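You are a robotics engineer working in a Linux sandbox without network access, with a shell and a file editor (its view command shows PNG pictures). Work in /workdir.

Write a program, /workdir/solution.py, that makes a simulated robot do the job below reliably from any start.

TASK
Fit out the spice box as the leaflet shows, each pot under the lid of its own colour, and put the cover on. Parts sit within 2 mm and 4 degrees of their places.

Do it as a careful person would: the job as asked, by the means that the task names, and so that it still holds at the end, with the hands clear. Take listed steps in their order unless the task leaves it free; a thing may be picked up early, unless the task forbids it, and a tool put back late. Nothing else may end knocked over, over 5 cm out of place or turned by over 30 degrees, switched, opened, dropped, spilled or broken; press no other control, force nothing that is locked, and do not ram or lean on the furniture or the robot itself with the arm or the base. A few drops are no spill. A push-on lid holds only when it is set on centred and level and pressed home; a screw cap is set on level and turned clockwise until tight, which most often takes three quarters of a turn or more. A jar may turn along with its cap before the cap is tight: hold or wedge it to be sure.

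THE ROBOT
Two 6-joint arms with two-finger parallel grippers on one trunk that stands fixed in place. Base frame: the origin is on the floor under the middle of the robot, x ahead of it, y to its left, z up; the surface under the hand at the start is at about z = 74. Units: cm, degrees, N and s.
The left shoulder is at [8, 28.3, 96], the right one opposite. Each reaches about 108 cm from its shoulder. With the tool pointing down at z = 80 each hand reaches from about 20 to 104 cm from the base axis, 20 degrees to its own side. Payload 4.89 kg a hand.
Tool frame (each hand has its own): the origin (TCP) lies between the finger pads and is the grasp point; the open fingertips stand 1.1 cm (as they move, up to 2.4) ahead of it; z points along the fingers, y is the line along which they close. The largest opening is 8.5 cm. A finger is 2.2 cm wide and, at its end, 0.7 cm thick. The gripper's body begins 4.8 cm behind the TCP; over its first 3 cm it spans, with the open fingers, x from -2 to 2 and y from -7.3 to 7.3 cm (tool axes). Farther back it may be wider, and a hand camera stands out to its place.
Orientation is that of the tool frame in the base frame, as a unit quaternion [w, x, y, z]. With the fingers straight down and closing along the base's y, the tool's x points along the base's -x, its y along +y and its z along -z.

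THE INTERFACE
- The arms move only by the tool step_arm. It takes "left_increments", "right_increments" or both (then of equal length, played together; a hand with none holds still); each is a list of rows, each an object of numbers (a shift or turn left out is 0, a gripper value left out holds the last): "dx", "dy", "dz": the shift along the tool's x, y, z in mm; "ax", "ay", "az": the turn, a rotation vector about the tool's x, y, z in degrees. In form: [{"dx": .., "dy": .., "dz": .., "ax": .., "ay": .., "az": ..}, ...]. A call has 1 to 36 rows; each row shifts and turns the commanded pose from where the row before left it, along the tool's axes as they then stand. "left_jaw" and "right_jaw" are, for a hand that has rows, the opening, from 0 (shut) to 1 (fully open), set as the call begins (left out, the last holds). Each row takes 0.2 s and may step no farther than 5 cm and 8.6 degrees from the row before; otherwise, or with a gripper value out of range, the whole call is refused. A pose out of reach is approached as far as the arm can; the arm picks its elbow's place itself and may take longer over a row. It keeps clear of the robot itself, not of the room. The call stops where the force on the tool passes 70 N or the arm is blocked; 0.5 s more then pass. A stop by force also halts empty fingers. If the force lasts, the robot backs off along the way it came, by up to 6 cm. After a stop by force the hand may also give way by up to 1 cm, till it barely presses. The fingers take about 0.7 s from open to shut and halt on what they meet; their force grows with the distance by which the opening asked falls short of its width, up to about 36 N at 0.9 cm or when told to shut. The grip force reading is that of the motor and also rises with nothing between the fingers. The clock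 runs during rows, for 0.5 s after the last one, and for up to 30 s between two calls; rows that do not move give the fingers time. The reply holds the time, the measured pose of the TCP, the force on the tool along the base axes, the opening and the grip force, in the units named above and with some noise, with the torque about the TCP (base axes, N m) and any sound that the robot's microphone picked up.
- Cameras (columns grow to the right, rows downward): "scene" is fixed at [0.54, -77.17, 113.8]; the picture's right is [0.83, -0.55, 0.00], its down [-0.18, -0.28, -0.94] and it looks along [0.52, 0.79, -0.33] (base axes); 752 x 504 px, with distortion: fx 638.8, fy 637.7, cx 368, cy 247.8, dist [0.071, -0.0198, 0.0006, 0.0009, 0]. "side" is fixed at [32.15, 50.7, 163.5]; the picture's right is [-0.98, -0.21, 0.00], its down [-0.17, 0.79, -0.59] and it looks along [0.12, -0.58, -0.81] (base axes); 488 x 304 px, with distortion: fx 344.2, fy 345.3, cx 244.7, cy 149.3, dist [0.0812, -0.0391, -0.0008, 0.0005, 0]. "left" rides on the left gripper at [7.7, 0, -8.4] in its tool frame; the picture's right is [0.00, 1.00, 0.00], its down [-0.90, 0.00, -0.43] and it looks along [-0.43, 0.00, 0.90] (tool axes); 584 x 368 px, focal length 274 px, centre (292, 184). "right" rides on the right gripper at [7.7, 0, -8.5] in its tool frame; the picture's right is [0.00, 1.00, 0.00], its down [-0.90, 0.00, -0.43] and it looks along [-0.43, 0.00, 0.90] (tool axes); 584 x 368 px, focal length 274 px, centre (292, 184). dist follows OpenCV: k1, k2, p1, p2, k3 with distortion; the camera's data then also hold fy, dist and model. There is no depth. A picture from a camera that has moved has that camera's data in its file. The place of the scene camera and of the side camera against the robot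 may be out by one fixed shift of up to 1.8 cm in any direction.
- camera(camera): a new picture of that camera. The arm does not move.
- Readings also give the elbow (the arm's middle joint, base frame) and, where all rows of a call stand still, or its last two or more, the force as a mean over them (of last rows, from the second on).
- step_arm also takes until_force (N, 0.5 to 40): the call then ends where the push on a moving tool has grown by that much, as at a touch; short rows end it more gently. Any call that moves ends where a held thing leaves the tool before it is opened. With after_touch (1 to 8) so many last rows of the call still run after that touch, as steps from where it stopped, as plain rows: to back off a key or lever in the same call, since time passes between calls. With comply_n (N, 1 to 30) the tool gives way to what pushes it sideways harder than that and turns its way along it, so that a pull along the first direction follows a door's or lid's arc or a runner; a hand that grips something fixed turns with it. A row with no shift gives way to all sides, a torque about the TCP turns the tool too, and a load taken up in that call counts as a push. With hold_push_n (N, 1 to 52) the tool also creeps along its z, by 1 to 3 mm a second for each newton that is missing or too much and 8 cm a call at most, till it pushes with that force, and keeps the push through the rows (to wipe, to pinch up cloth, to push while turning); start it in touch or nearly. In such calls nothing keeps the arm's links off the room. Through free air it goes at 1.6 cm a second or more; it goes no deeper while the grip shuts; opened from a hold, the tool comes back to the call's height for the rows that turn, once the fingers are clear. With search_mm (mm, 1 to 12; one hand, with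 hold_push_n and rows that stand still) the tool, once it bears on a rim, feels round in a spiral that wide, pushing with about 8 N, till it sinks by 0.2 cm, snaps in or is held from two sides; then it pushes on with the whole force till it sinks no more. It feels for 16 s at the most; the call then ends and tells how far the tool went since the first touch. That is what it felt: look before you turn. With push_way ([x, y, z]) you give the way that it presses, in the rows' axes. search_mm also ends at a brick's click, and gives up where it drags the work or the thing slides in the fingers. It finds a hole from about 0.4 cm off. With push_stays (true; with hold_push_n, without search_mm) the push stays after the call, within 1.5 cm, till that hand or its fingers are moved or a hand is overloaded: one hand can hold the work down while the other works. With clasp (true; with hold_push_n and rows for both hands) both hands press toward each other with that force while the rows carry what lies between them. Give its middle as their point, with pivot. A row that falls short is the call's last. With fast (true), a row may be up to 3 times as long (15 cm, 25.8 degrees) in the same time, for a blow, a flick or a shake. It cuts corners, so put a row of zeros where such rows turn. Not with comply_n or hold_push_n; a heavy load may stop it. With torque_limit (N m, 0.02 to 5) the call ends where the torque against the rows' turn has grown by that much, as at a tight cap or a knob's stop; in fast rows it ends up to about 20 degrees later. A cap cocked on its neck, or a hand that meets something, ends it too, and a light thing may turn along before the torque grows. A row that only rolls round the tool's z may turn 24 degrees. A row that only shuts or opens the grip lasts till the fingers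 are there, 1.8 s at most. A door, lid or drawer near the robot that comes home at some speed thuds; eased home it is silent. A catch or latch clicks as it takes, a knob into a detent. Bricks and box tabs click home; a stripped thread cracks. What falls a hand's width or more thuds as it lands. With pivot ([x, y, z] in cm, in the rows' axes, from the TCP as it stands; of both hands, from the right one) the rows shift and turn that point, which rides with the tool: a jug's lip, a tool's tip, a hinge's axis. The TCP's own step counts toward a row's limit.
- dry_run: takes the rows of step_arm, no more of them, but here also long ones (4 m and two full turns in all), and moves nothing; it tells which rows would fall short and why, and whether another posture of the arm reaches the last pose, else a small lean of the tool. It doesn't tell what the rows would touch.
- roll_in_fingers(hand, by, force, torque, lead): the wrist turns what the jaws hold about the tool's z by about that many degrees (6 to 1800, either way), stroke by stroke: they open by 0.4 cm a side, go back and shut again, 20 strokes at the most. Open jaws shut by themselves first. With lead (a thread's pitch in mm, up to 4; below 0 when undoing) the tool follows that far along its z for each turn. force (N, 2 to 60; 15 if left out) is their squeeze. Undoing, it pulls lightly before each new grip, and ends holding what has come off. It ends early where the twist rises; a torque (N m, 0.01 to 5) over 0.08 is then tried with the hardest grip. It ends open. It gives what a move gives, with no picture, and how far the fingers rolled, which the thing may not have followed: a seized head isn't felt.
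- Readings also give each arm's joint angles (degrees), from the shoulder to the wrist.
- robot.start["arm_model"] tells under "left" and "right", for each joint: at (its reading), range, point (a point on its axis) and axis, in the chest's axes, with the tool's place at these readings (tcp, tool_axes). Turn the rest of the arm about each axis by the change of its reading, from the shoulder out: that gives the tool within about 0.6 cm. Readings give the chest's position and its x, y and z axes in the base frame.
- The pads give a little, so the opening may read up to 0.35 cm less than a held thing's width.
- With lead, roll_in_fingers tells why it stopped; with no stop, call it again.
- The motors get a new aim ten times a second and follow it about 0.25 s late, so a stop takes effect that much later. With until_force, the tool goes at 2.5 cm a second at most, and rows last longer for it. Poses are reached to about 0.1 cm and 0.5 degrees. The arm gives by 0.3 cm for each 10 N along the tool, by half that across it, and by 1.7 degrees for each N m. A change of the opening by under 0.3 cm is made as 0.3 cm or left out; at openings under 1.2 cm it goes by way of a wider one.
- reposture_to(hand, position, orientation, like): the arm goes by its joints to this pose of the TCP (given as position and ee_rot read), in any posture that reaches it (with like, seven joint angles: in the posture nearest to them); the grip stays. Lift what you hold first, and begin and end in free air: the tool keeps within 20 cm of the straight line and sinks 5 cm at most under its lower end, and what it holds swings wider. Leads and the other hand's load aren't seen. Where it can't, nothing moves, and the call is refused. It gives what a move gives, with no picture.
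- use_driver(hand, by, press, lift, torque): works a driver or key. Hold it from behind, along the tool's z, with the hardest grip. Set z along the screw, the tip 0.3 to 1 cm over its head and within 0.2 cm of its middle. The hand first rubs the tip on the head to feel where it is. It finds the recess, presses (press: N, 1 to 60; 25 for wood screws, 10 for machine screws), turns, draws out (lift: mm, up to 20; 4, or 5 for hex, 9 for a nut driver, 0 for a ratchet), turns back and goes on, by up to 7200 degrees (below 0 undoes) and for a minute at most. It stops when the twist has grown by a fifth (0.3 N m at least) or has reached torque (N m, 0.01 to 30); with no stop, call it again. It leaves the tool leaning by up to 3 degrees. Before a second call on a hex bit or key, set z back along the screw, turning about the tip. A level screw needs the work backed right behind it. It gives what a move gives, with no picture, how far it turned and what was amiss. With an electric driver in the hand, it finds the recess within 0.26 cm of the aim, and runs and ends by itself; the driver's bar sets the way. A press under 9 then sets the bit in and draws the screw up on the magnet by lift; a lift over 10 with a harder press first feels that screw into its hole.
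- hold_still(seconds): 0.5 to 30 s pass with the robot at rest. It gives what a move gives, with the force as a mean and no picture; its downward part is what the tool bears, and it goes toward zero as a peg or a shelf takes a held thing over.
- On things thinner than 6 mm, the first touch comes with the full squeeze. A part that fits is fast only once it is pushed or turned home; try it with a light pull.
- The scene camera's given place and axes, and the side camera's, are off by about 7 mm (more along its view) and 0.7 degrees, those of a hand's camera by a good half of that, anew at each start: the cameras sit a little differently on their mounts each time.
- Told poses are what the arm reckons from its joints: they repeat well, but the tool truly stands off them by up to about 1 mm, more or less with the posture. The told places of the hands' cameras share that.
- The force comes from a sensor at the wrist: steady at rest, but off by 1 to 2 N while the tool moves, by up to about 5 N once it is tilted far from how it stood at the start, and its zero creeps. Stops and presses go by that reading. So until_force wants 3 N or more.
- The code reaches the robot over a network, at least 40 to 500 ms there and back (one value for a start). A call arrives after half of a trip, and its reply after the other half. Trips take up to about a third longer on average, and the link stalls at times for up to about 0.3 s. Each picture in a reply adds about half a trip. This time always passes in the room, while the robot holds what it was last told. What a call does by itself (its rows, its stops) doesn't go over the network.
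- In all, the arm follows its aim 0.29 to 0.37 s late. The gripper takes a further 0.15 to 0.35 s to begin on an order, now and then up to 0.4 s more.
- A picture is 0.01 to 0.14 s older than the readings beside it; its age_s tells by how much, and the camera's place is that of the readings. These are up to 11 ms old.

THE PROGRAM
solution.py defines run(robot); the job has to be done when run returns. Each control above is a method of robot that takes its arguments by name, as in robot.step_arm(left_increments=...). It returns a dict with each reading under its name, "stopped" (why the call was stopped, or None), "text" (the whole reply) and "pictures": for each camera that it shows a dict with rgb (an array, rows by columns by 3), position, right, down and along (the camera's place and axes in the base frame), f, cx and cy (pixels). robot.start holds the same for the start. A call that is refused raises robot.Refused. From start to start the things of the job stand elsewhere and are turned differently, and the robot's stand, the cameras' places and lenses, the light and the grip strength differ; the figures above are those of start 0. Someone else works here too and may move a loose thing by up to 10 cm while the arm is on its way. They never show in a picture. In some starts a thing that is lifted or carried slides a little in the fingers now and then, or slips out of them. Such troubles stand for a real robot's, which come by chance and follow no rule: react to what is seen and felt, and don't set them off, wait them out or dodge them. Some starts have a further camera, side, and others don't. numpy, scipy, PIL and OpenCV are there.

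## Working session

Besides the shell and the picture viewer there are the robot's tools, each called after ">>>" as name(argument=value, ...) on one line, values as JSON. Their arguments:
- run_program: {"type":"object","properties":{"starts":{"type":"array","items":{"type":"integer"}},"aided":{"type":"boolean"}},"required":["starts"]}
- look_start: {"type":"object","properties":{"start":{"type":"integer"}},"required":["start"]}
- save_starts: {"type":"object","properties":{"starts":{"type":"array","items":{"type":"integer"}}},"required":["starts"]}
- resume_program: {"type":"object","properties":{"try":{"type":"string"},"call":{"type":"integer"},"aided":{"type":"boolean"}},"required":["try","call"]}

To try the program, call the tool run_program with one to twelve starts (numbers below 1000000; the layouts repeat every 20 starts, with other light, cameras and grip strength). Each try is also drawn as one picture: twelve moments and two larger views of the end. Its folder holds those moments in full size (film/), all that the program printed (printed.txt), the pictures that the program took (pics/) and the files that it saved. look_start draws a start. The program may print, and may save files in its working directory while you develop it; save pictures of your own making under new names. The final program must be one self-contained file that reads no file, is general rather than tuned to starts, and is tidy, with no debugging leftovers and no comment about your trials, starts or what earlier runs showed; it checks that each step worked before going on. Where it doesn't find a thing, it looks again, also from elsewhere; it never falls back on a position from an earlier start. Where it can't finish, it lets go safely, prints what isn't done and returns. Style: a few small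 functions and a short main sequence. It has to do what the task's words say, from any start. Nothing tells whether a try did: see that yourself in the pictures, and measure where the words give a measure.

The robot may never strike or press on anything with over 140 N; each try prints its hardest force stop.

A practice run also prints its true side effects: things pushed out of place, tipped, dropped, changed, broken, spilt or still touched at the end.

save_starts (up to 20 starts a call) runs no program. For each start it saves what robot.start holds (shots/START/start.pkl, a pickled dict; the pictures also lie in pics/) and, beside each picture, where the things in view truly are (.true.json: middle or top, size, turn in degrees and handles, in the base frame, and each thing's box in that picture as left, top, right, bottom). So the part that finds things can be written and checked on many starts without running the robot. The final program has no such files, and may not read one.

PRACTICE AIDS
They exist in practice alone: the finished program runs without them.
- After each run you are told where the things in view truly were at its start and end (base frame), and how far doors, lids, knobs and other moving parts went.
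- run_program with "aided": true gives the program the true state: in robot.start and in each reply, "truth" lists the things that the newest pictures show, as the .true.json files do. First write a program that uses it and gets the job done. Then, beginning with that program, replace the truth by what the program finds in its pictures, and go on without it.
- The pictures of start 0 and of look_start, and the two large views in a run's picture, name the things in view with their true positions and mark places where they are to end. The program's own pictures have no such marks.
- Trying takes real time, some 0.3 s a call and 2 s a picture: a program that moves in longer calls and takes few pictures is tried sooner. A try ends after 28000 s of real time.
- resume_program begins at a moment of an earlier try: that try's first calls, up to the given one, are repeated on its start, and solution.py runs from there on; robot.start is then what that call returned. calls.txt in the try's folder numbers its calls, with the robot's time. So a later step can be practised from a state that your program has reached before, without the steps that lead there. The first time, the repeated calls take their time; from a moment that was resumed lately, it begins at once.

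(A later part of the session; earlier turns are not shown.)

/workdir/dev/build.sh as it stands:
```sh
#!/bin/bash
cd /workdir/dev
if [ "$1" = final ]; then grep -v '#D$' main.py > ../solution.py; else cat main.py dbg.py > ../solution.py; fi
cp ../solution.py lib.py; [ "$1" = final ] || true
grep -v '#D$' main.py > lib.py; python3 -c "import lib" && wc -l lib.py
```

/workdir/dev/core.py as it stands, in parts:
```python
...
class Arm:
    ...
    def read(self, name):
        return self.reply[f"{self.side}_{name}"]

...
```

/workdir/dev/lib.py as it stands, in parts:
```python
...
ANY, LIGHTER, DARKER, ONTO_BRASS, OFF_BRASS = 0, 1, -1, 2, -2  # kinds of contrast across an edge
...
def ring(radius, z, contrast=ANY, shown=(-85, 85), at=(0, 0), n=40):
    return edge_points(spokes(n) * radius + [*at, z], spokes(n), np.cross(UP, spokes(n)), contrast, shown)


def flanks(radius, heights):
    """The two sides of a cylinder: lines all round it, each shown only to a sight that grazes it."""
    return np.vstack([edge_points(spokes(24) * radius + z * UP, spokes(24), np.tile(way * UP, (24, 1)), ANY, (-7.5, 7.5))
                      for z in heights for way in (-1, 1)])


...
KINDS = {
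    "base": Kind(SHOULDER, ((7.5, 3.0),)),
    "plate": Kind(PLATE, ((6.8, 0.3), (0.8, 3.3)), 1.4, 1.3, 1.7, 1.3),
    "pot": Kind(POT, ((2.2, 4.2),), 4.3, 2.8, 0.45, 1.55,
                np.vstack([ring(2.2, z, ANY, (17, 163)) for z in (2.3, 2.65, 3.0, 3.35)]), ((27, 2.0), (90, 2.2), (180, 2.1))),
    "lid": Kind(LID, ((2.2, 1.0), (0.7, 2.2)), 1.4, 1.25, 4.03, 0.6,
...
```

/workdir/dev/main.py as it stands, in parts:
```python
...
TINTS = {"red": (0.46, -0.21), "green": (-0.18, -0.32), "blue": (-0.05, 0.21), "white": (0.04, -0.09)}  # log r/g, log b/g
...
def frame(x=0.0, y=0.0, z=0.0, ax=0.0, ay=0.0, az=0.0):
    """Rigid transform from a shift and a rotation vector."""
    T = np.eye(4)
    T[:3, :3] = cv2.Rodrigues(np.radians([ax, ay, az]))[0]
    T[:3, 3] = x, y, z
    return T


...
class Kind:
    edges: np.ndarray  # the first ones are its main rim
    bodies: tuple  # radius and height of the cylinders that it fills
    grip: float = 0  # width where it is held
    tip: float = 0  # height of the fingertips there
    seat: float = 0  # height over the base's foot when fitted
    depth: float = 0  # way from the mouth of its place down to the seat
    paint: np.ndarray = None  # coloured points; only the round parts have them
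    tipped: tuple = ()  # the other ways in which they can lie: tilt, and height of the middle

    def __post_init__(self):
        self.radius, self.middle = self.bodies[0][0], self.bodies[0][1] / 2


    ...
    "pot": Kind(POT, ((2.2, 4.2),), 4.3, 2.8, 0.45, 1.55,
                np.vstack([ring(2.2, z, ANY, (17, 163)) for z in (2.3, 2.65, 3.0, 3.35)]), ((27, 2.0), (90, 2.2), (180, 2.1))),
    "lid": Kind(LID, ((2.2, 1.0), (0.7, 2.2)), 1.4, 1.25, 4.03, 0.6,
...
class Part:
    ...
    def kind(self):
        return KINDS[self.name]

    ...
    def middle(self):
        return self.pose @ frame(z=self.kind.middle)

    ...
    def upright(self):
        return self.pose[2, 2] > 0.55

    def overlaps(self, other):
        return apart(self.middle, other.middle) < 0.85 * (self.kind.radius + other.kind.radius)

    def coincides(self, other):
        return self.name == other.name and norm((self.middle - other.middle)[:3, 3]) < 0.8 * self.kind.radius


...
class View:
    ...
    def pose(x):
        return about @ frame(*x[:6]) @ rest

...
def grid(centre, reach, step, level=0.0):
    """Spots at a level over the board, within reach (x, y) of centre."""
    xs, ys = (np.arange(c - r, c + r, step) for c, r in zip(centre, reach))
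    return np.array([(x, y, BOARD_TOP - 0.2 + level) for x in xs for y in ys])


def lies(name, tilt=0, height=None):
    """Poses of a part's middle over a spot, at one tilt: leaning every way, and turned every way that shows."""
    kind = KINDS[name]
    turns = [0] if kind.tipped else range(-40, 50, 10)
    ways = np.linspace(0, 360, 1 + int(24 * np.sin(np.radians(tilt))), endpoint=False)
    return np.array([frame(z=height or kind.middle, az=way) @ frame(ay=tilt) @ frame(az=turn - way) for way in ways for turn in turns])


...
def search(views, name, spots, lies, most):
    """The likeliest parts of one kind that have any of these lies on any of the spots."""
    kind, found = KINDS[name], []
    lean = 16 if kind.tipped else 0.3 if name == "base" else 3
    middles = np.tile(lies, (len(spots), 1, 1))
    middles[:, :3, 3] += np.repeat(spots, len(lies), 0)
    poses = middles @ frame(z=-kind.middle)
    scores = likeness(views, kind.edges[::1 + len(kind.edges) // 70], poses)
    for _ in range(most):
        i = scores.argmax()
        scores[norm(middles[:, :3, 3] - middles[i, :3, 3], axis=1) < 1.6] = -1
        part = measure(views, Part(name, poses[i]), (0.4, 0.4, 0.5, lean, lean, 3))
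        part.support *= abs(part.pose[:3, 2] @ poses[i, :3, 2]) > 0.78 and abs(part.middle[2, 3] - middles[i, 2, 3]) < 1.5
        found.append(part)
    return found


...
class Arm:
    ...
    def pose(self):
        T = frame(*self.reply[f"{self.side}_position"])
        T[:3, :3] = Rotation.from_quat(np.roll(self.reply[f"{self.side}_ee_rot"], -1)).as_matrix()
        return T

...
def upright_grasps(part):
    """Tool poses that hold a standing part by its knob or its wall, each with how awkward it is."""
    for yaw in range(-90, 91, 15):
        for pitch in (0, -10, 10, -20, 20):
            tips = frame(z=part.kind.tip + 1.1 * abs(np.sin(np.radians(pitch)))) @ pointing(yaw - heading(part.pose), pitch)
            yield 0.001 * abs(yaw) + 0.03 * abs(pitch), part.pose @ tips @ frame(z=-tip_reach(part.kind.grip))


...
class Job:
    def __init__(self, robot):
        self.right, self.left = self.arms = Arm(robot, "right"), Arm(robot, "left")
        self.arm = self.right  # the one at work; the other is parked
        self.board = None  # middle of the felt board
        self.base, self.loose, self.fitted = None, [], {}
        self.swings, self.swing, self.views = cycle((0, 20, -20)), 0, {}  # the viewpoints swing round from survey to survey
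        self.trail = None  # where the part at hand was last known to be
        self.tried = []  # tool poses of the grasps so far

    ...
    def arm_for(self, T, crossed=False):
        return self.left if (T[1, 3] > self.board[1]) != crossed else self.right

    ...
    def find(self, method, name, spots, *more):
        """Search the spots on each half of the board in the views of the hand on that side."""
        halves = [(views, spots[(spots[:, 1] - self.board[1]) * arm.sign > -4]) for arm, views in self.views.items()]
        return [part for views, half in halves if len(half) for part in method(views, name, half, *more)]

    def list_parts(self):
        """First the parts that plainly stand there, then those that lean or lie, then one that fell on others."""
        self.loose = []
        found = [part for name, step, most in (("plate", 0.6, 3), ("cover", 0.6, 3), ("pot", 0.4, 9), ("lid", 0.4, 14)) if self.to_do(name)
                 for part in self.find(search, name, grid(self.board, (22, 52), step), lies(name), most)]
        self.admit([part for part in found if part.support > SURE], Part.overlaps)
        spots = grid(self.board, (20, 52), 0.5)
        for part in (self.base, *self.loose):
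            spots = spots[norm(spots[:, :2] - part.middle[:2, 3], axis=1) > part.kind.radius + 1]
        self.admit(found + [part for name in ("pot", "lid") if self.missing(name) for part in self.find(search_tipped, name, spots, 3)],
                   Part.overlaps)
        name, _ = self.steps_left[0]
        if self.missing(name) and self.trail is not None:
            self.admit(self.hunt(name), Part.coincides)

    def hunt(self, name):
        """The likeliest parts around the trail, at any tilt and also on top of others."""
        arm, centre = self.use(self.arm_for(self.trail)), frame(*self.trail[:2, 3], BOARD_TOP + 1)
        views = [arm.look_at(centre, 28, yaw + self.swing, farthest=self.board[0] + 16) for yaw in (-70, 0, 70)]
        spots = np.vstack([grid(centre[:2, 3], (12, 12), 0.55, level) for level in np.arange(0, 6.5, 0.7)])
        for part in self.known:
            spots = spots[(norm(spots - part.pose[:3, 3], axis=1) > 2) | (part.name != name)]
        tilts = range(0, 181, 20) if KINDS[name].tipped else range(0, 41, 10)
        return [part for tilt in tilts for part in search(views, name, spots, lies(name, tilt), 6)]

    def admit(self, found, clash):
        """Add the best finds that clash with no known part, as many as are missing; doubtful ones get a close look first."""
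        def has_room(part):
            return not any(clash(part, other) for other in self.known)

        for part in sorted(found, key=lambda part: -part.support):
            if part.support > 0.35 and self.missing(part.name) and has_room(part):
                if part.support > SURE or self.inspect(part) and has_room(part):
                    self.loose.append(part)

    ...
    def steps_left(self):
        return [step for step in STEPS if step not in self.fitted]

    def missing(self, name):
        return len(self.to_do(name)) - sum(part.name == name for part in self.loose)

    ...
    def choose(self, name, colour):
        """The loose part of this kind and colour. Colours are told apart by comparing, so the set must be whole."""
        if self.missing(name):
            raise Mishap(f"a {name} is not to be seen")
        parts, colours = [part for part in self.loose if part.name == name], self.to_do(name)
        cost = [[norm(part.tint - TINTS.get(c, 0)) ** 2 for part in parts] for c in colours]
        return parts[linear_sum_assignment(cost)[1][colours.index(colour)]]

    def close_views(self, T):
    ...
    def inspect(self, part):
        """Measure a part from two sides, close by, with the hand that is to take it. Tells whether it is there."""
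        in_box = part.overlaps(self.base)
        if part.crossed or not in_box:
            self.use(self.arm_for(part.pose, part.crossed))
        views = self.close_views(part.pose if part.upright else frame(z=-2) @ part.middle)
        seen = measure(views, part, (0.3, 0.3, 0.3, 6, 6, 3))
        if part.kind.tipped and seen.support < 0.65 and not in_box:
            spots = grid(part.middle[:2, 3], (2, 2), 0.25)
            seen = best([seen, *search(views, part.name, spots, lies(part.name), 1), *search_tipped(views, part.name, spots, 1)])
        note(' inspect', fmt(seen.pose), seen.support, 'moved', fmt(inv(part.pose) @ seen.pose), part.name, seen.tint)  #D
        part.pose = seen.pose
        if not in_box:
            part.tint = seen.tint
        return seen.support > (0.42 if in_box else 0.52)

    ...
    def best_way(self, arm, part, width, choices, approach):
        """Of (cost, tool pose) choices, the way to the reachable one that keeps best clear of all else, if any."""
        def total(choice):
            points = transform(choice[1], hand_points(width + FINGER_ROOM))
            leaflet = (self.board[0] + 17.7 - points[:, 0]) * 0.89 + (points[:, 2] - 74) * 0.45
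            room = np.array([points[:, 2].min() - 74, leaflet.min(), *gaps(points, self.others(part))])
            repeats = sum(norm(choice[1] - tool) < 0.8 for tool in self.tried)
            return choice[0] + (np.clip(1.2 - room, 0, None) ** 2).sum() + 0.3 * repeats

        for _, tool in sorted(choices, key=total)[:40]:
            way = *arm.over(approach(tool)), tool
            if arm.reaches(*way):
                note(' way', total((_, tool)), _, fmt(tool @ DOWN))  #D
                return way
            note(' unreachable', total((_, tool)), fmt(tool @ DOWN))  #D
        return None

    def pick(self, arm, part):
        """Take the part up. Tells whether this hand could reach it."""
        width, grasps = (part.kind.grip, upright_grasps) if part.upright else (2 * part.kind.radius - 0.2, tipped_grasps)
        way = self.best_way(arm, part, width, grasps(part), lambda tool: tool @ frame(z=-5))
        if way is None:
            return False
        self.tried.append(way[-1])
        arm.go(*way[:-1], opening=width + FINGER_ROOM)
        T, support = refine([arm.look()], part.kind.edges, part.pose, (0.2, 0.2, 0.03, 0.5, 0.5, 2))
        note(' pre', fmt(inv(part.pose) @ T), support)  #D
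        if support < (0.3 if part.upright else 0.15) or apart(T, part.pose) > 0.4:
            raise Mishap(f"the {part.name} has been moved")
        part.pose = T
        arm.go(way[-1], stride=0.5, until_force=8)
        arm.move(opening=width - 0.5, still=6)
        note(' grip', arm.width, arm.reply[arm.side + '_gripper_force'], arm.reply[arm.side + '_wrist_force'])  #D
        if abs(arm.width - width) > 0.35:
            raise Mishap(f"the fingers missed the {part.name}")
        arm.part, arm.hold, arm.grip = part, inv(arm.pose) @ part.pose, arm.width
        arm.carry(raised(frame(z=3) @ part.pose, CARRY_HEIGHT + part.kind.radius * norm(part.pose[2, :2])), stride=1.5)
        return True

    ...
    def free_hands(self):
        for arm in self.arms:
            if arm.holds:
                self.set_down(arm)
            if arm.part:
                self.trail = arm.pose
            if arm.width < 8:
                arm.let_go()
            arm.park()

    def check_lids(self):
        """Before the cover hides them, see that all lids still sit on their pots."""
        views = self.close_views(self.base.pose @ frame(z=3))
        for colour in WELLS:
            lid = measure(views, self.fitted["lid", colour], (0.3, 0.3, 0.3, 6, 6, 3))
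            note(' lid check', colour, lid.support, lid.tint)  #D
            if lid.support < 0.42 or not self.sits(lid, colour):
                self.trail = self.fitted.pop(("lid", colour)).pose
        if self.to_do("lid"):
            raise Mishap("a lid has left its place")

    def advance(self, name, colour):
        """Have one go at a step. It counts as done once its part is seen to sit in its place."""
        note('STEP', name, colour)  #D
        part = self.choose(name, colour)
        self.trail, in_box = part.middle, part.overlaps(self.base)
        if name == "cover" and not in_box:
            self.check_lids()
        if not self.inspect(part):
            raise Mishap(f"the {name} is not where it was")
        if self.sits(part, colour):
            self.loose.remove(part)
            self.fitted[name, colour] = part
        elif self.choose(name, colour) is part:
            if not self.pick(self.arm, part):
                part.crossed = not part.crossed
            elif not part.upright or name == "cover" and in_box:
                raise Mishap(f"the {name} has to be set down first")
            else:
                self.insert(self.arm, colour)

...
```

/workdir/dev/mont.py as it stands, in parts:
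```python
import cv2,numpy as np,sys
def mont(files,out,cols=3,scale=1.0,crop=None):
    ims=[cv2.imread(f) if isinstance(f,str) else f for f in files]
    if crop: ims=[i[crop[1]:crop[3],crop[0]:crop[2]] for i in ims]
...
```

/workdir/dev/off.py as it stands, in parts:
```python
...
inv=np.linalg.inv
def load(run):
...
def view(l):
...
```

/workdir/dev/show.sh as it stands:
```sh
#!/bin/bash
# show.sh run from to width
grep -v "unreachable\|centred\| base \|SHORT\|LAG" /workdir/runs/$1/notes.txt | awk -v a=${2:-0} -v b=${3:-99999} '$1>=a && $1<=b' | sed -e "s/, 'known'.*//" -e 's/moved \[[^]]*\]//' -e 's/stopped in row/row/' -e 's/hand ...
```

View /tmp/a.png

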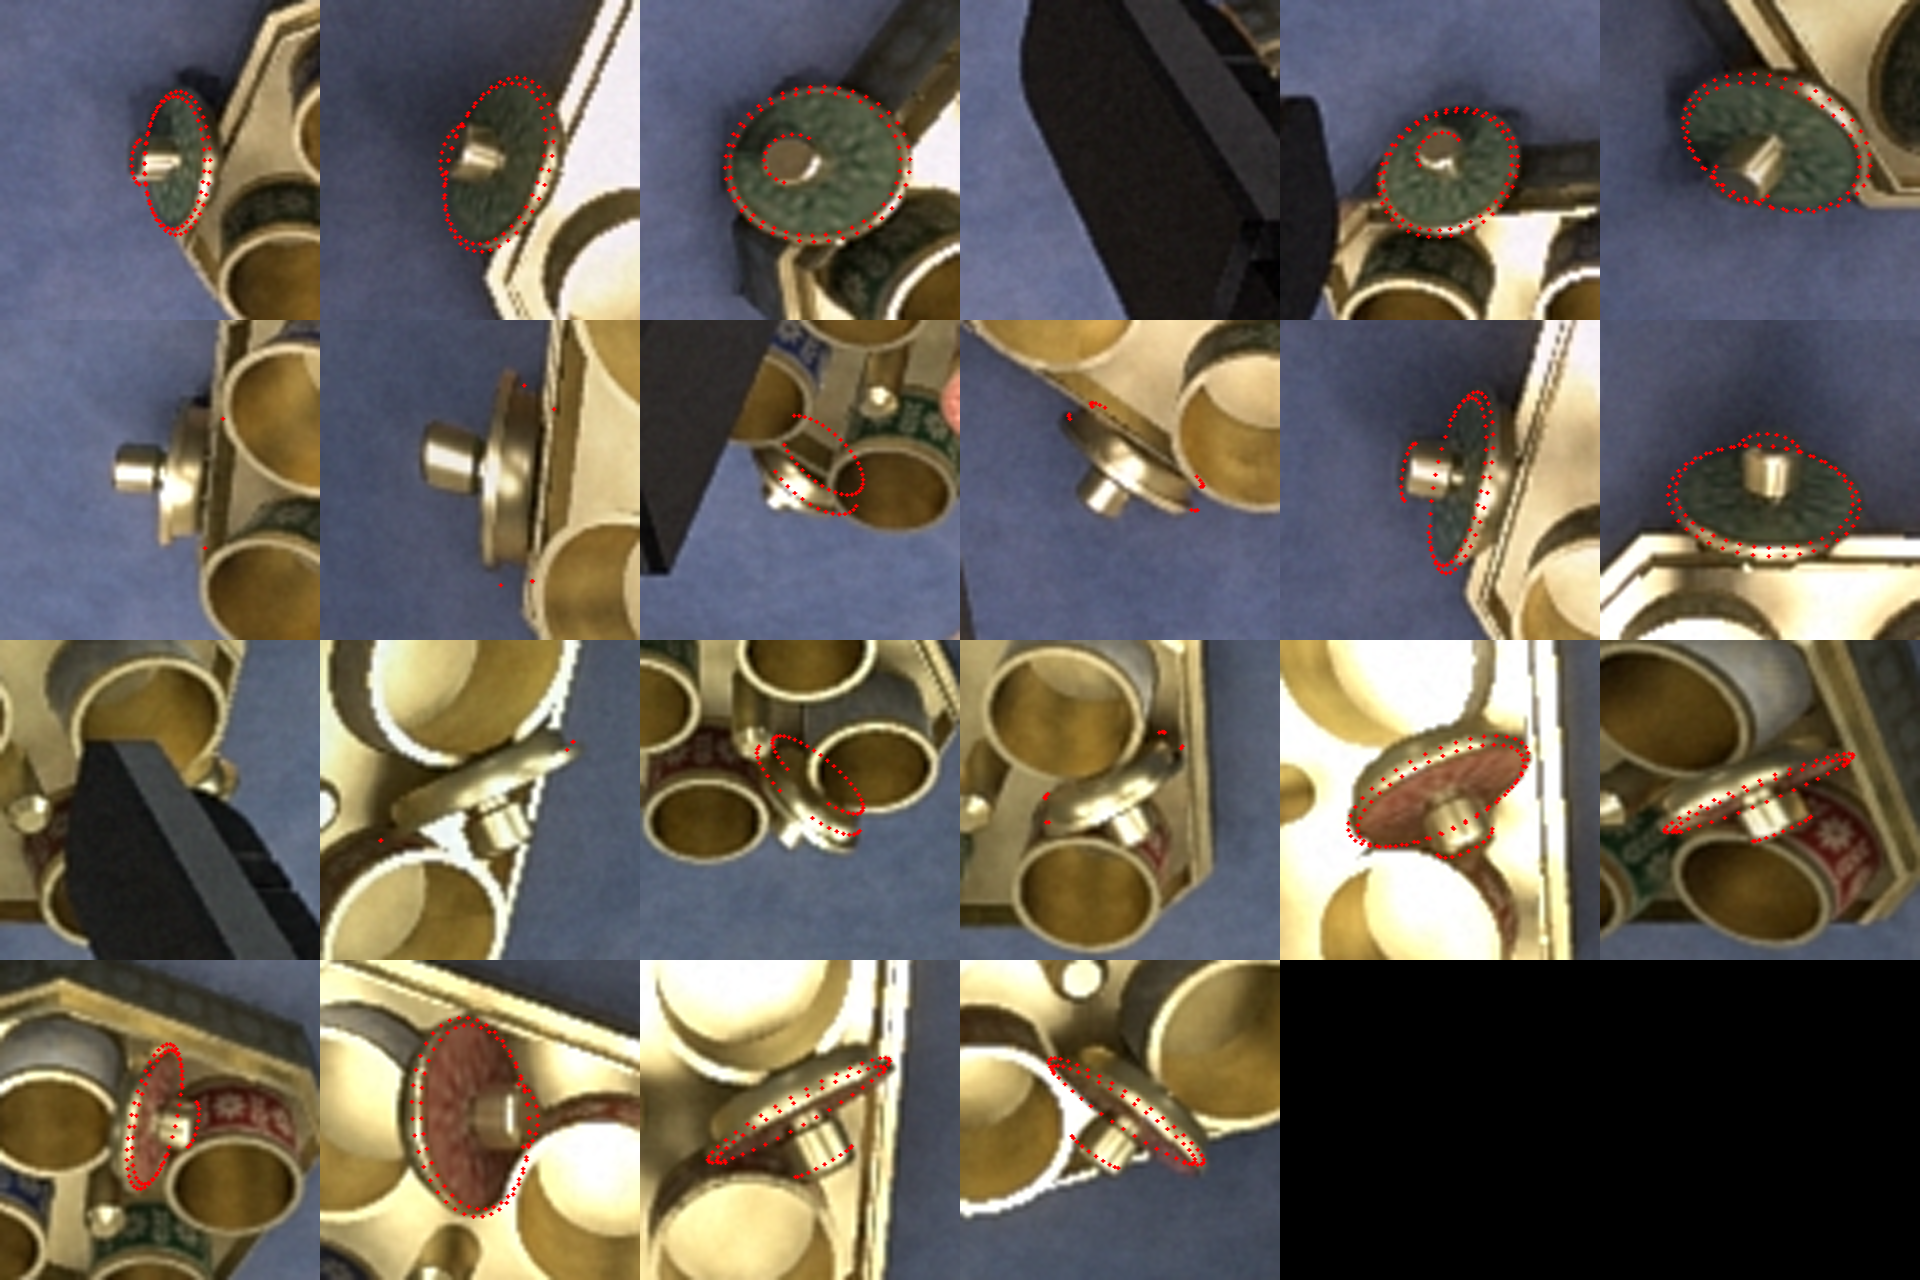

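```bash
cd /workdir/dev && python3 - <<'E'
s=open('main.py').read()
def rep(a,b,n=1):
    global s
    assert s.count(a)==n,(a,s.count(a))
    s=s.replace(a,b)
i=s.index("    def hunt(self, name):"); j=s.index("    def admit(self")
s=s[:i]+'''    def hunt(self, lost):
        """The likeliest finds on or against other parts, at any tilt, around where a part was lost."""
        spots = np.vstack([grid(lost.middle[:2, 3], (11, 11), 0.55, level) for level in np.arange(0, 6.5, 0.7)])
        spots = spots[np.any([part.touches(spots, lost.kind.radius) for part in self.known], 0)]
        for part in self.known:
            spots = spots[(norm(spots - part.pose[:3, 3], axis=1) > 2) | (part.name != lost.name)]
        return [part for tilt in lost.kind.tilts for part in self.find(search, lost.name, spots, lies(lost.name, tilt), 4)]

'''+s[j:]
rep("""        name, _ = self.steps_left[0]
        if self.missing(name) and self.trail is not None:
            self.admit(self.hunt(name), Part.coincides)
""","""        if self.last and self.missing(self.last.name):
            self.admit(self.hunt(self.last), Part.coincides)
""")
rep("""            spots = spots[norm(spots[:, :2] - part.middle[:2, 3], axis=1) > part.kind.radius + 1]
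""","""            spots = spots[~part.touches(spots, 1)]
""")
rep("""    def overlaps(self, other):""","""    def touches(self, spots, radius):
        return norm(spots[:, :2] - self.middle[:2, 3], axis=1) < self.kind.radius + radius

    def overlaps(self, other):""")
rep("""        self.trail = None  # where the part at hand was last known to be
""","""        self.last = None  # the part last handled, where it left the fingers
""")
rep("""                self.trail = arm.pose
""","""                arm.part.pose = arm.pose @ arm.hold
""")
rep("""                self.trail = self.fitted.pop(("lid", colour)).pose
""","""                self.last = self.fitted.pop(("lid", colour))
""")
rep("""        self.trail, in_box = part.middle, part.overlaps(self.base)
""","""        in_box = part.overlaps(self.base)
""")
rep("""        arm.part, arm.hold, arm.grip = part, inv(arm.pose) @ part.pose, arm.width
""","""        self.last, arm.part, arm.hold, arm.grip = part, part, inv(arm.pose) @ part.pose, arm.width
""")
rep("""    tipped: tuple = ()  # the other ways in which they can lie: tilt, and height of the middle
""","""    tipped: tuple = ()  # the other ways in which they can lie: tilt, and height of the middle
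    tilts: range = range(0, 41, 10)  # those that it can have on other parts
""")
rep("((27, 2.0), (90, 2.2), (180, 2.1))),","((27, 2.0), (90, 2.2), (180, 2.1)),\n                range(0, 181, 20)),")
rep('''        """The loose part of this kind and colour. Colours are told apart by comparing, so the set must be whole."""''',
'''        """The loose part of this kind and colour. Colours are told by comparing, so the set must be whole and upright."""''')
rep("""        cost = [[norm(part.tint - TINTS.get(c, 0)) ** 2 for part in parts] for c in colours]
        return parts[linear_sum_assignment(cost)[1][colours.index(colour)]]
""","""        cost = [[norm(part.tint - TINTS.get(c, 0)) ** 2 for part in parts] for c in colours]
        return next((part for part in parts if not part.upright), parts[linear_sum_assignment(cost)[1][colours.index(colour)]])
""")
rep("""    middles = np.tile(lies, (len(spots), 1, 1))
    middles[:, :3, 3] += np.repeat(spots, len(lies), 0)
    poses = middles @ frame(z=-kind.middle)
""","""    middles, poses = (spots[:, None] + lies[:, :3, 3]).reshape(-1, 3), np.tile(lies @ frame(z=-kind.middle), (len(spots), 1, 1))
    poses[:, :3, 3] += np.repeat(spots, len(lies), 0)
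""")
rep("norm(middles[:, :3, 3] - middles[i, :3, 3], axis=1)","norm(middles - middles[i], axis=1)")
rep("middles[i, 2, 3]","middles[i, 2]")
rep("for pitch in (0, -10, 10, -20, 20):","for pitch in range(-30, 31, 10):")
rep("for _, tool in sorted(choices, key=total)[:40]:","for _, tool in sorted(choices, key=total)[:100]:")
open('main.py','w').write(s)
E
./build.sh; cat > h2.py <<'E'
from off import *
import sys
def job_of(H):
    J=S.Job.__new__(S.Job)
    known=[S.Part(n,S.frame(*x)) for n,x in H['d']['known']]
    J.base,J.loose,J.fitted=known[0],known[1:],{}
    J.board=J.base.pose[:2,3]-(2,0)
    class A:
        def __init__(s,sign): s.sign=sign
    V=[view(l) for l in H['logs']]
    J.views={A(-1):V[:6],A(1):V[6:12]}
    return J
if __name__=='__main__':
  for f in sys.argv[1:]:
    H=pickle.load(open(f,'rb')); J=job_of(H); d=H['d']
    t=time.time(); F=sorted(J.hunt(S.Part(H['name'],S.frame(*d['trail']))),key=lambda p:-p.support)
    print(f,round(time.time()-t),d['truth'],flush=True)
    out=[]
    for q in F:
        if len(out)<3 and not any(np.linalg.norm((q.middle-o.middle)[:3,3])<0.5 for o in out) and not any(q.coincides(k) for k in J.known):
            out.append(q); print('  ',q.middle[:3,3].round(1),round(np.degrees(np.arccos(q.pose[2,2]))),round(q.support,2),q.tint,flush=True)
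E
(timeout 560 python3 h2.py hunts/016_start3{1_43,5_279,5_77}.pkl > /tmp/o1 2>&1 & timeout 560 python3 h2.py hunts/016_start4{0_66,0_175,1_56}.pkl > /tmp/o2 2>&1; wait); cat /tmp/o1 /tmp/o2
```

```text
819 lib.py
hunts/016_start31_43.pkl 317 [{'name': 'well plate', 'centre': [51.2, 16.3, 80.0], 'tilt': 7}]
   [51.4 16.5 78.5] 7 0.85 [0. 0.]
   [57.7 16.7 78.9] 7 0.38 [0. 0.]
   [51.1 16.7 80.6] 16 0.32 [0. 0.]
hunts/016_start40_66.pkl 321 [{'name': 'well plate', 'centre': [47.9, 4.7, 79.5], 'tilt': 0}]
   [47.8  4.8 78. ] 0 0.91 [0. 0.]
   [54.   4.9 78. ] 0 0.38 [0. 0.]
   [47.9 -1.3 78.4] 7 0.34 [0. 0.]
```

```bash
cd /workdir/dev && python3 - <<'E'
s=open('main.py').read()
def rep(a,b,n=1):
    global s
    assert s.count(a)==n,(a,s.count(a))
    s=s.replace(a,b)
rep("""        spots = np.vstack([grid(lost.middle[:2, 3], (11, 11), 0.55, level) for level in np.arange(0, 6.5, 0.7)])
""","""        step = 0.5 if lost.kind.tipped else 0.75
        spots = np.vstack([grid(lost.middle[:2, 3], (11, 11), step, level) for level in np.arange(0, 6.5, 1.3 * step)])
""")
rep("""        return [part for tilt in lost.kind.tilts for part in self.find(search, lost.name, spots, lies(lost.name, tilt), 4)]
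""","""        views = self.views[self.arm_for(lost.pose)]
        return [part for tilt in lost.kind.tilts if len(spots) for part in search(views, lost.name, spots, lies(lost.name, tilt), 5)]
""")
open('main.py','w').write(s)
s=open('h2.py').read()
rep("    J.views={A(-1):V[:6],A(1):V[6:12]}","    J.right,J.left=A(-1),A(1); J.views={J.right:V[:6],J.left:V[6:12]}")
open('h2.py','w').write(s)
E
./build.sh; (timeout 570 python3 h2.py hunts/016_start3{1_43,5_279,5_77,5_45}.pkl > /tmp/o1 2>&1 & timeout 570 python3 h2.py hunts/016_start4{0_66,0_175,1_56}.pkl > /tmp/o2 2>&1; wait); cat /tmp/o1 /tmp/o2
```

```text
821 lib.py
hunts/016_start31_43.pkl 116 [{'name': 'well plate', 'centre': [51.2, 16.3, 80.0], 'tilt': 7}]
   [51.4 16.6 78.6] 8 0.95 [0. 0.]
   [57.6 16.6 79. ] 8 0.51 [0. 0.]
   [57.5 16.7 79.6] 15 0.36 [0. 0.]
hunts/016_start35_279.pkl 61 [{'name': 'spice box cover', 'centre': [68.1, -9.0, 80.8], 'tilt': 24}]
   [68.2 -8.4 79.7] 24 0.88 [0. 0.]
   [68.2 -7.8 79.3] 31 0.41 [0. 0.]
   [68.3 -7.  80.2] 10 0.34 [0. 0.]
hunts/016_start35_77.pkl 53 [{'name': 'red spice pot', 'centre': [65.3, 3.3, 78.5], 'tilt': 51}]
   [65.3  3.4 78.5] 52 0.68 [ 0.52 -0.33]
   [64.8  3.4 77.7] 30 0.46 [ 0.4  -0.48]
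   [64.6  3.9 77.6] 18 0.45 [ 0.21 -0.5 ]
hunts/016_start35_45.pkl 59 [{'name': 'well plate', 'centre': [70.2, 9.0, 78.6], 'tilt': 21}]
   [70.3  8.6 77.4] 21 0.74 [0. 0.]
   [68.3 -0.6 77.3] 1 0.29 [0. 0.]
   [68.2  0.3 75.9] 5 0.27 [0. 0.]
hunts/016_start40_66.pkl 96 [{'name': 'well plate', 'centre': [47.9, 4.7, 79.5], 'tilt': 0}]
   [47.9  4.9 78. ] 1 0.85 [0. 0.]
   [48.  -1.3 77.9] 0 0.34 [0. 0.]
   [47.6  4.7 79.2] 29 0.3 [0. 0.]
hunts/016_start40_175.pkl 55 [{'name': 'spice box cover', 'centre': [51.6, -11.2, 80.8], 'tilt': 23}]
   [ 51.5 -10.6  79.7] 23 0.66 [0. 0.]
   [ 50.7 -10.2  78.9] 28 0.37 [0. 0.]
   [50.3 -9.9 78.6] 33 0.34 [0. 0.]
hunts/016_start41_56.pkl 45 [{'name': 'green spice pot', 'centre': [71.7, -3.1, 78.7], 'tilt': 70}]
   [71.6 -3.  78.6] 70 0.75 [-0.08 -0.36]
   [70.3 -1.9 77.9] 114 0.5 [ 0.27 -0.66]
   [72.  -2.1 77.4] 121 0.45 [ 0.41 -0.99]
```

```bash
cd /workdir/dev && cat > h3.py <<'E'
from h2 import *
from lib import ring,flanks,ANY,DARKER,ONTO_BRASS,LIGHTER
k=S.KINDS['lid']; k.tilts=range(0,81,13)
under=[ring(2.2, 0.6, ANY, (110, 200)), ring(1.92, 0, ANY, (110, 260))]
V={'old':S.LID,
 'flank':np.vstack([S.LID,flanks(0.7,(1.3,1.55,1.8))]),
 'any':np.vstack([ring(2.2,0.87,ANY),ring(2.03, 0.97, ONTO_BRASS, (-70, 85)), ring(0.68, 2.08, ANY, (-85, 6), n=20),*under]),
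 'any+flank':np.vstack([ring(2.2,0.87,ANY,(-85,45)),ring(2.03, 0.97, ONTO_BRASS, (-60, 85)), ring(0.68, 2.08, ANY, (-85, 6), n=20),flanks(0.7,(1.3,1.55,1.8)),ring(2.2,0.6,ANY,(45,200)),under[1]]),
}
f=sys.argv[1]; H=pickle.load(open(f,'rb')); J=job_of(H); d=H['d']; print(d['truth'])
for n,e in V.items():
    k.edges=e
    F=sorted(J.hunt(S.Part(H['name'],S.frame(*d['trail']))),key=lambda p:-p.support); out=[]
    for q in F:
        if len(out)<3 and not any(np.linalg.norm((q.middle-o.middle)[:3,3])<0.5 for o in out) and not any(q.coincides(k) for k in J.known):
            out.append(q); print('  ',n,q.middle[:3,3].round(1),round(np.degrees(np.arccos(q.pose[2,2]))),round(q.support,2),q.tint,flush=True)
E
(timeout 570 python3 h3.py hunts/016_start31_108.pkl > /tmp/o1 2>&1 & timeout 570 python3 h3.py hunts/016_start41_187.pkl > /tmp/o2 2>&1; wait); cat /tmp/o1 /tmp/o2
```

```text
[{'name': 'red pot lid', 'centre': [48.6, 14.3, 79.1], 'tilt': 70}]
   old [52.   6.  79.2] 73 0.49 [0. 0.]
   old [52.2  5.5 78.8] 72 0.48 [0. 0.]
   old [46.3 12.5 78. ] 121 0.47 [0. 0.]
   flank [45.1 13.6 79. ] 119 0.42 [0. 0.]
   flank [45.1  8.1 79.4] 122 0.4 [0. 0.]
   flank [51.1 13.5 80.8] 103 0.38 [0. 0.]
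   any [52.   6.  79.2] 73 0.49 [0. 0.]
   any [52.2  5.5 78.8] 72 0.48 [0. 0.]
   any [46.3 12.5 78. ] 121 0.47 [0. 0.]
   any+flank [45.1 13.6 79. ] 119 0.42 [0. 0.]
   any+flank [45.1  8.1 79.4] 122 0.4 [0. 0.]
   any+flank [51.4  7.4 80.8] 120 0.36 [0. 0.]
[{'name': 'green pot lid', 'centre': [70.1, -7.8, 77.1], 'tilt': 68}]
   old [65.4  2.6 80.3] 98 0.44 [0. 0.]
   old [65.3 -3.1 79.5] 105 0.41 [0. 0.]
   old [71.4 -3.3 80.3] 104 0.41 [0. 0.]
   flank [65.6 -2.9 78.8] 118 0.4 [0. 0.]
   flank [72.4 -2.5 78.3] 102 0.39 [0. 0.]
   flank [71.4 -3.4 80.4] 105 0.38 [0. 0.]
   any [65.4  2.6 80.3] 98 0.44 [0. 0.]
   any [65.3 -3.1 79.5] 105 0.41 [0. 0.]
   any [71.4 -3.3 80.3] 104 0.41 [0. 0.]
   any+flank [65.7 -2.7 78.7] 112 0.44 [0. 0.]
   any+flank [65.5  4.3 77.5] 106 0.4 [0. 0.]
   any+flank [71.9 -2.9 79. ] 102 0.39 [0. 0.]
```

```bash
cd /workdir/dev && for r in 31 35 40 41; do echo == $r; ./show.sh 016_start$r 0 99999 130 | grep -v " found \|STEP" | awk '/HUNT (pot|plate|cover)/{n=12} n>0{print; n--}' | grep -v "cand\|HUNT"; done | cut -c1-120; ./show.sh 016_start35 730 1000 130 | grep -v " found \|STEP\|cand\|HUNT" | sed -n 8,40p
```

```text
== 31
 308.4 p045  inspect [51.4 16.6 78.4 6 -4 0] 0.98  plate [0. 0.]
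 308.4 p045  way 0.00 0.00 [51.1 16.2 82.1 6 -4 -0]
 313.3 p046  pre [-0.0 -0.0 0.0 -0 0 -0] 0.88
 320.9 p046  grip 1.39 20.90 [0.8, -1.0, 0.9]
 325.0 p047  hold [0.0 0.1 0.0 -0 0 -0] 0.86 1.39
 337.8 p047   down (0, 0) [0.0 -0.0 0.0 -0 -0 0] row 19 (right 
 349.9 p049  inspect [48.6 10.1 76.6 0 -0 0] 0.77  plate [0. 0.]
 349.9 p049  sits [ 0.06 -0.03] -0.00 0.09
== 35
 265.4 p047  inspect [70.2 8.6 77.1 -20 0 0] 0.91  plate [0. 0.]
 265.4 p047  way 0.00 0.00 [70.2 9.9 80.6 -20 -0 -0]
 269.0 p048  pre [0.0 0.0 0.0 -0 0 0] 0.85
 274.5 p048  grip 1.40 17.40 [-0.4, 1.0, -0.3]
 278.3 p049  hold [0.0 0.1 0.0 -0 0 0] 0.92 1.40
 286.5 p049   down (0, 0) [0.0 0.0 0.1 -0 -0 0] row 19 (right 
 296.3 p051  inspect [68.6 0.1 76.7 0 -0 -0] 0.72  plate [0. 0.]
 296.3 p051  sits [0.05 0.01] 0.06 0.11
 503.1 p079  inspect [66.4 2.2 77.1 -35 -35 -0] 0.61  pot [ 0.66 -0.25]
 503.1 p079  way 0.81 0.66 [63.9 4.7 80.9 -11 -29 -45]
 506.9 p080  pre [0.0 0.0 0.0 -0 -0 -0] 0.88
 512.4 p080  grip 4.41 16.50 [-3.0, -1.7, 0.8]
 517.9 p081  hold [-0.0 -0.0 -0.1 -0 5 2] 0.47 4.41
 524.9 p081   down (0, 0) [0.0 -0.0 1.6 -0 0 -0] row 7 (left 
 526.6 p082  hold [-0.0 -0.0 -0.0 0 -2 0] 0.46 4.41
 534.3 p082   down (0, 0) [0.0 -0.0 1.6 0 0 0] row 7 (left 
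 772.9 p117  inspect [66.5 3.0 77.4 6 -47 -40] 0.52  pot [-0.31 -0.41]
 772.9 p117  way 0.30 0.30 [63.1 3.8 81.1 -7 -36 -8]
 776.4 p118  pre [-0.2 -0.0 -0.0 -0 -0 0] 0.91
 781.9 p118  grip 4.38 16.70 [-2.0, 0.7, -0.5]
 786.2 p119  hold [0.0 0.0 0.1 0 1 0] 0.37 4.38
 796.1 p119   down (0, 0) [-0.0 0.0 1.3 -0 0 -0] row 9 (right 
 797.8 p120  hold [0.0 0.1 -0.0 0 -0 1] 0.46 4.38
 807.5 p120   down (0, 0) [0.0 0.0 1.5 -0 -0 0] row 8 (right 
1844.8 p281  inspect [68.2 -7.4 77.6 23 -1 -2] 0.95  cover [0. 0.]
1844.8 p281  way 0.00 0.00 [68.0 -10.4 84.3 23 -1 -0]
1848.2 p282  pre [0.0 -0.0 0.0 -0 0 0] 0.94
1853.5 p282  grip 2.17 16.60 [-0.2, 1.3, -0.9]
1855.5 p282 MISHAP the cover has to be set down first
1855.5 p282  way 0.19 0.19 [63.0 -18.3 82.2 0 -0 0]
1920.1 p296  lid check red 0.79 [ 0.5  -0.21]
1920.1 p296  sits [-0.03  0.  ] -0.10 -0.09
== 40
 463.1 p068  inspect [47.7 4.8 77.9 -0 0 0] 0.82  plate [0. 0.]
 463.1 p068  way 0.00 0.00 [47.7 4.8 81.6 -0 0 -0]
 466.8 p069  pre [-0.0 -0.0 0.0 0 -0 0] 0.81
 473.3 p069  grip 1.41 21.70 [-0.7, -0.6, 0.2]
 477.0 p070  hold [0.0 0.1 0.0 -0 0 -0] 0.79 1.41
 487.8 p070   down (0, 0) [0.0 0.0 0.0 -0 -0 -0] row 18 (right 
 500.3 p072  inspect [48.4 0.1 76.6 -0 -0 -0] 0.75  plate [0. 0.]
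 500.3 p072  sits [0.06 0.03] -0.06 0.04
1326.7 p177  inspect [51.4 -9.6 77.5 23 0 1] 0.74  cover [0. 0.]
1326.7 p177  way 0.00 0.00 [51.5 -12.5 84.2 23 1 0]
1330.4 p178  pre [0.0 0.0 0.0 -0 0 0] 0.92
1337.0 p178  grip 2.17 19.70 [0.4, -0.8, -0.9]
1339.5 p178 MISHAP the cover has to be set down first
1339.5 p178  way 0.16 0.16 [50.9 -20.3 82.3 0 -0 0]
1415.8 p192  lid check red 0.73 [ 0.5  -0.28]
1415.8 p192  sits [0.02 0.03] -0.07 -0.05
== 41
 377.5 p058  inspect [69.9 -1.9 77.8 40 55 3] 0.77  pot [-0.23 -0.29]
 377.5 p058  sits [ 1.72 -1.16] -2.11 2.01
 377.5 p058  way 1.10 0.65 [72.2 -3.5 80.2 6 -1 145]
 381.1 p059  pre [-0.0 0.0 -0.0 0 0 -0] 0.67
 386.9 p059  grip 4.29 21.30 [-0.1, 0.2, 0.1]
 388.9 p059 MISHAP the pot has to be set down first
 388.9 p059  way 0.32 0.27 [69.6 -16.7 78.3 -49 49 79]
 392.2 p059 STOPPED row 11 (right hand): the held thing left the tool; the commanded pose is now the measured one 3.71 [
 807.5 p120   down (0, 0) [0.0 0.0 1.5 -0 -0 0] row 8 (right 
 809.0 p121  hold [-0.0 0.0 -0.0 0 0 0] 0.51 4.38
 814.8 p121   down (0.15, 0) [-0.0 -0.0 1.6 -0 0 -0] row 6 (right 
 816.2 p122  hold [0.0 0.0 0.0 0 -0 -0] 0.47 4.38
 822.0 p122   down (-0.15, 0) [0.0 0.0 1.6 0 -0 0] row 6 (right 
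 823.5 p123  hold [0.0 0.0 0.0 0 0 0] 0.52 4.38
 830.3 p123   down (0, 0.15) [0.0 0.0 1.5 0 0 0] row 7 (right 
 831.8 p124  hold [-0.0 -0.0 -0.0 0 0 0] 0.54 4.38
 841.0 p124   down (0, -0.15) [-0.0 0.0 1.6 -0 0 0] row 6 (right 
 842.5 p125  hold [0.0 -0.0 0.0 0 0 -0] 0.58 4.38
 851.9 p125   down (0.3, 0) [-0.0 -0.0 1.5 -0 0 0] row 6 (right 
 853.4 p126  hold [0.0 0.0 -0.0 0 -0 -0] 0.50 4.38
 860.0 p126   down (-0.3, 0) [0.0 0.1 1.6 -0 -0 0] row 6 (right 
 860.0 p126 MISHAP the pot does not go in
 860.0 p126  way 0.25 0.25 [62.4 -11.9 80.2 0 10 0]
 946.8 p140  inspect [57.8 38.3 74.3 -18 0 0] 0.77  lid [ 0.47 -0.2 ]
 958.4 p142  inspect [61.7 -12.0 75.0 0 0 -0] 0.90  pot [-0.35 -0.24]
 958.4 p142  way 0.00 0.00 [61.7 -12.1 80.0 0 0 0]
 962.2 p143  pre [0.0 -0.0 -0.0 -0 0 -0] 0.83
 967.5 p143  grip 4.27 16.20 [-0.6, 0.6, -0.4]
 971.6 p144  hold [-0.0 0.1 0.0 -0 2 -0] 0.53 4.27
 981.9 p144   down (0, 0) [-0.0 0.0 0.0 -0 -0 0] row 21 (right 
 991.4 p146  inspect [71.6 -2.8 75.4 0 0 -45] 0.72  pot [ 0.01 -0.45]
 991.4 p146  sits [-0.02  0.05] -0.02 0.02
```

```bash
cd /workdir/dev && ./build.sh && cp main.py main_v5.py && tail -c 300 ../solution.py
```

```text
821 lib.py
D', self.reply['stopped'], self.width, fmt(self.pose))
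    return r
Arm.move = _mv
_run = run
def run(robot):
    try: _run(robot)
    except BaseException: note(_tb.format_exc()); raise
    finally:
        _pk.dump(LOG, open('log.pkl', 'wb')); open('notes.txt', 'w').write('\n'.join(NOTES) + '\n')
```

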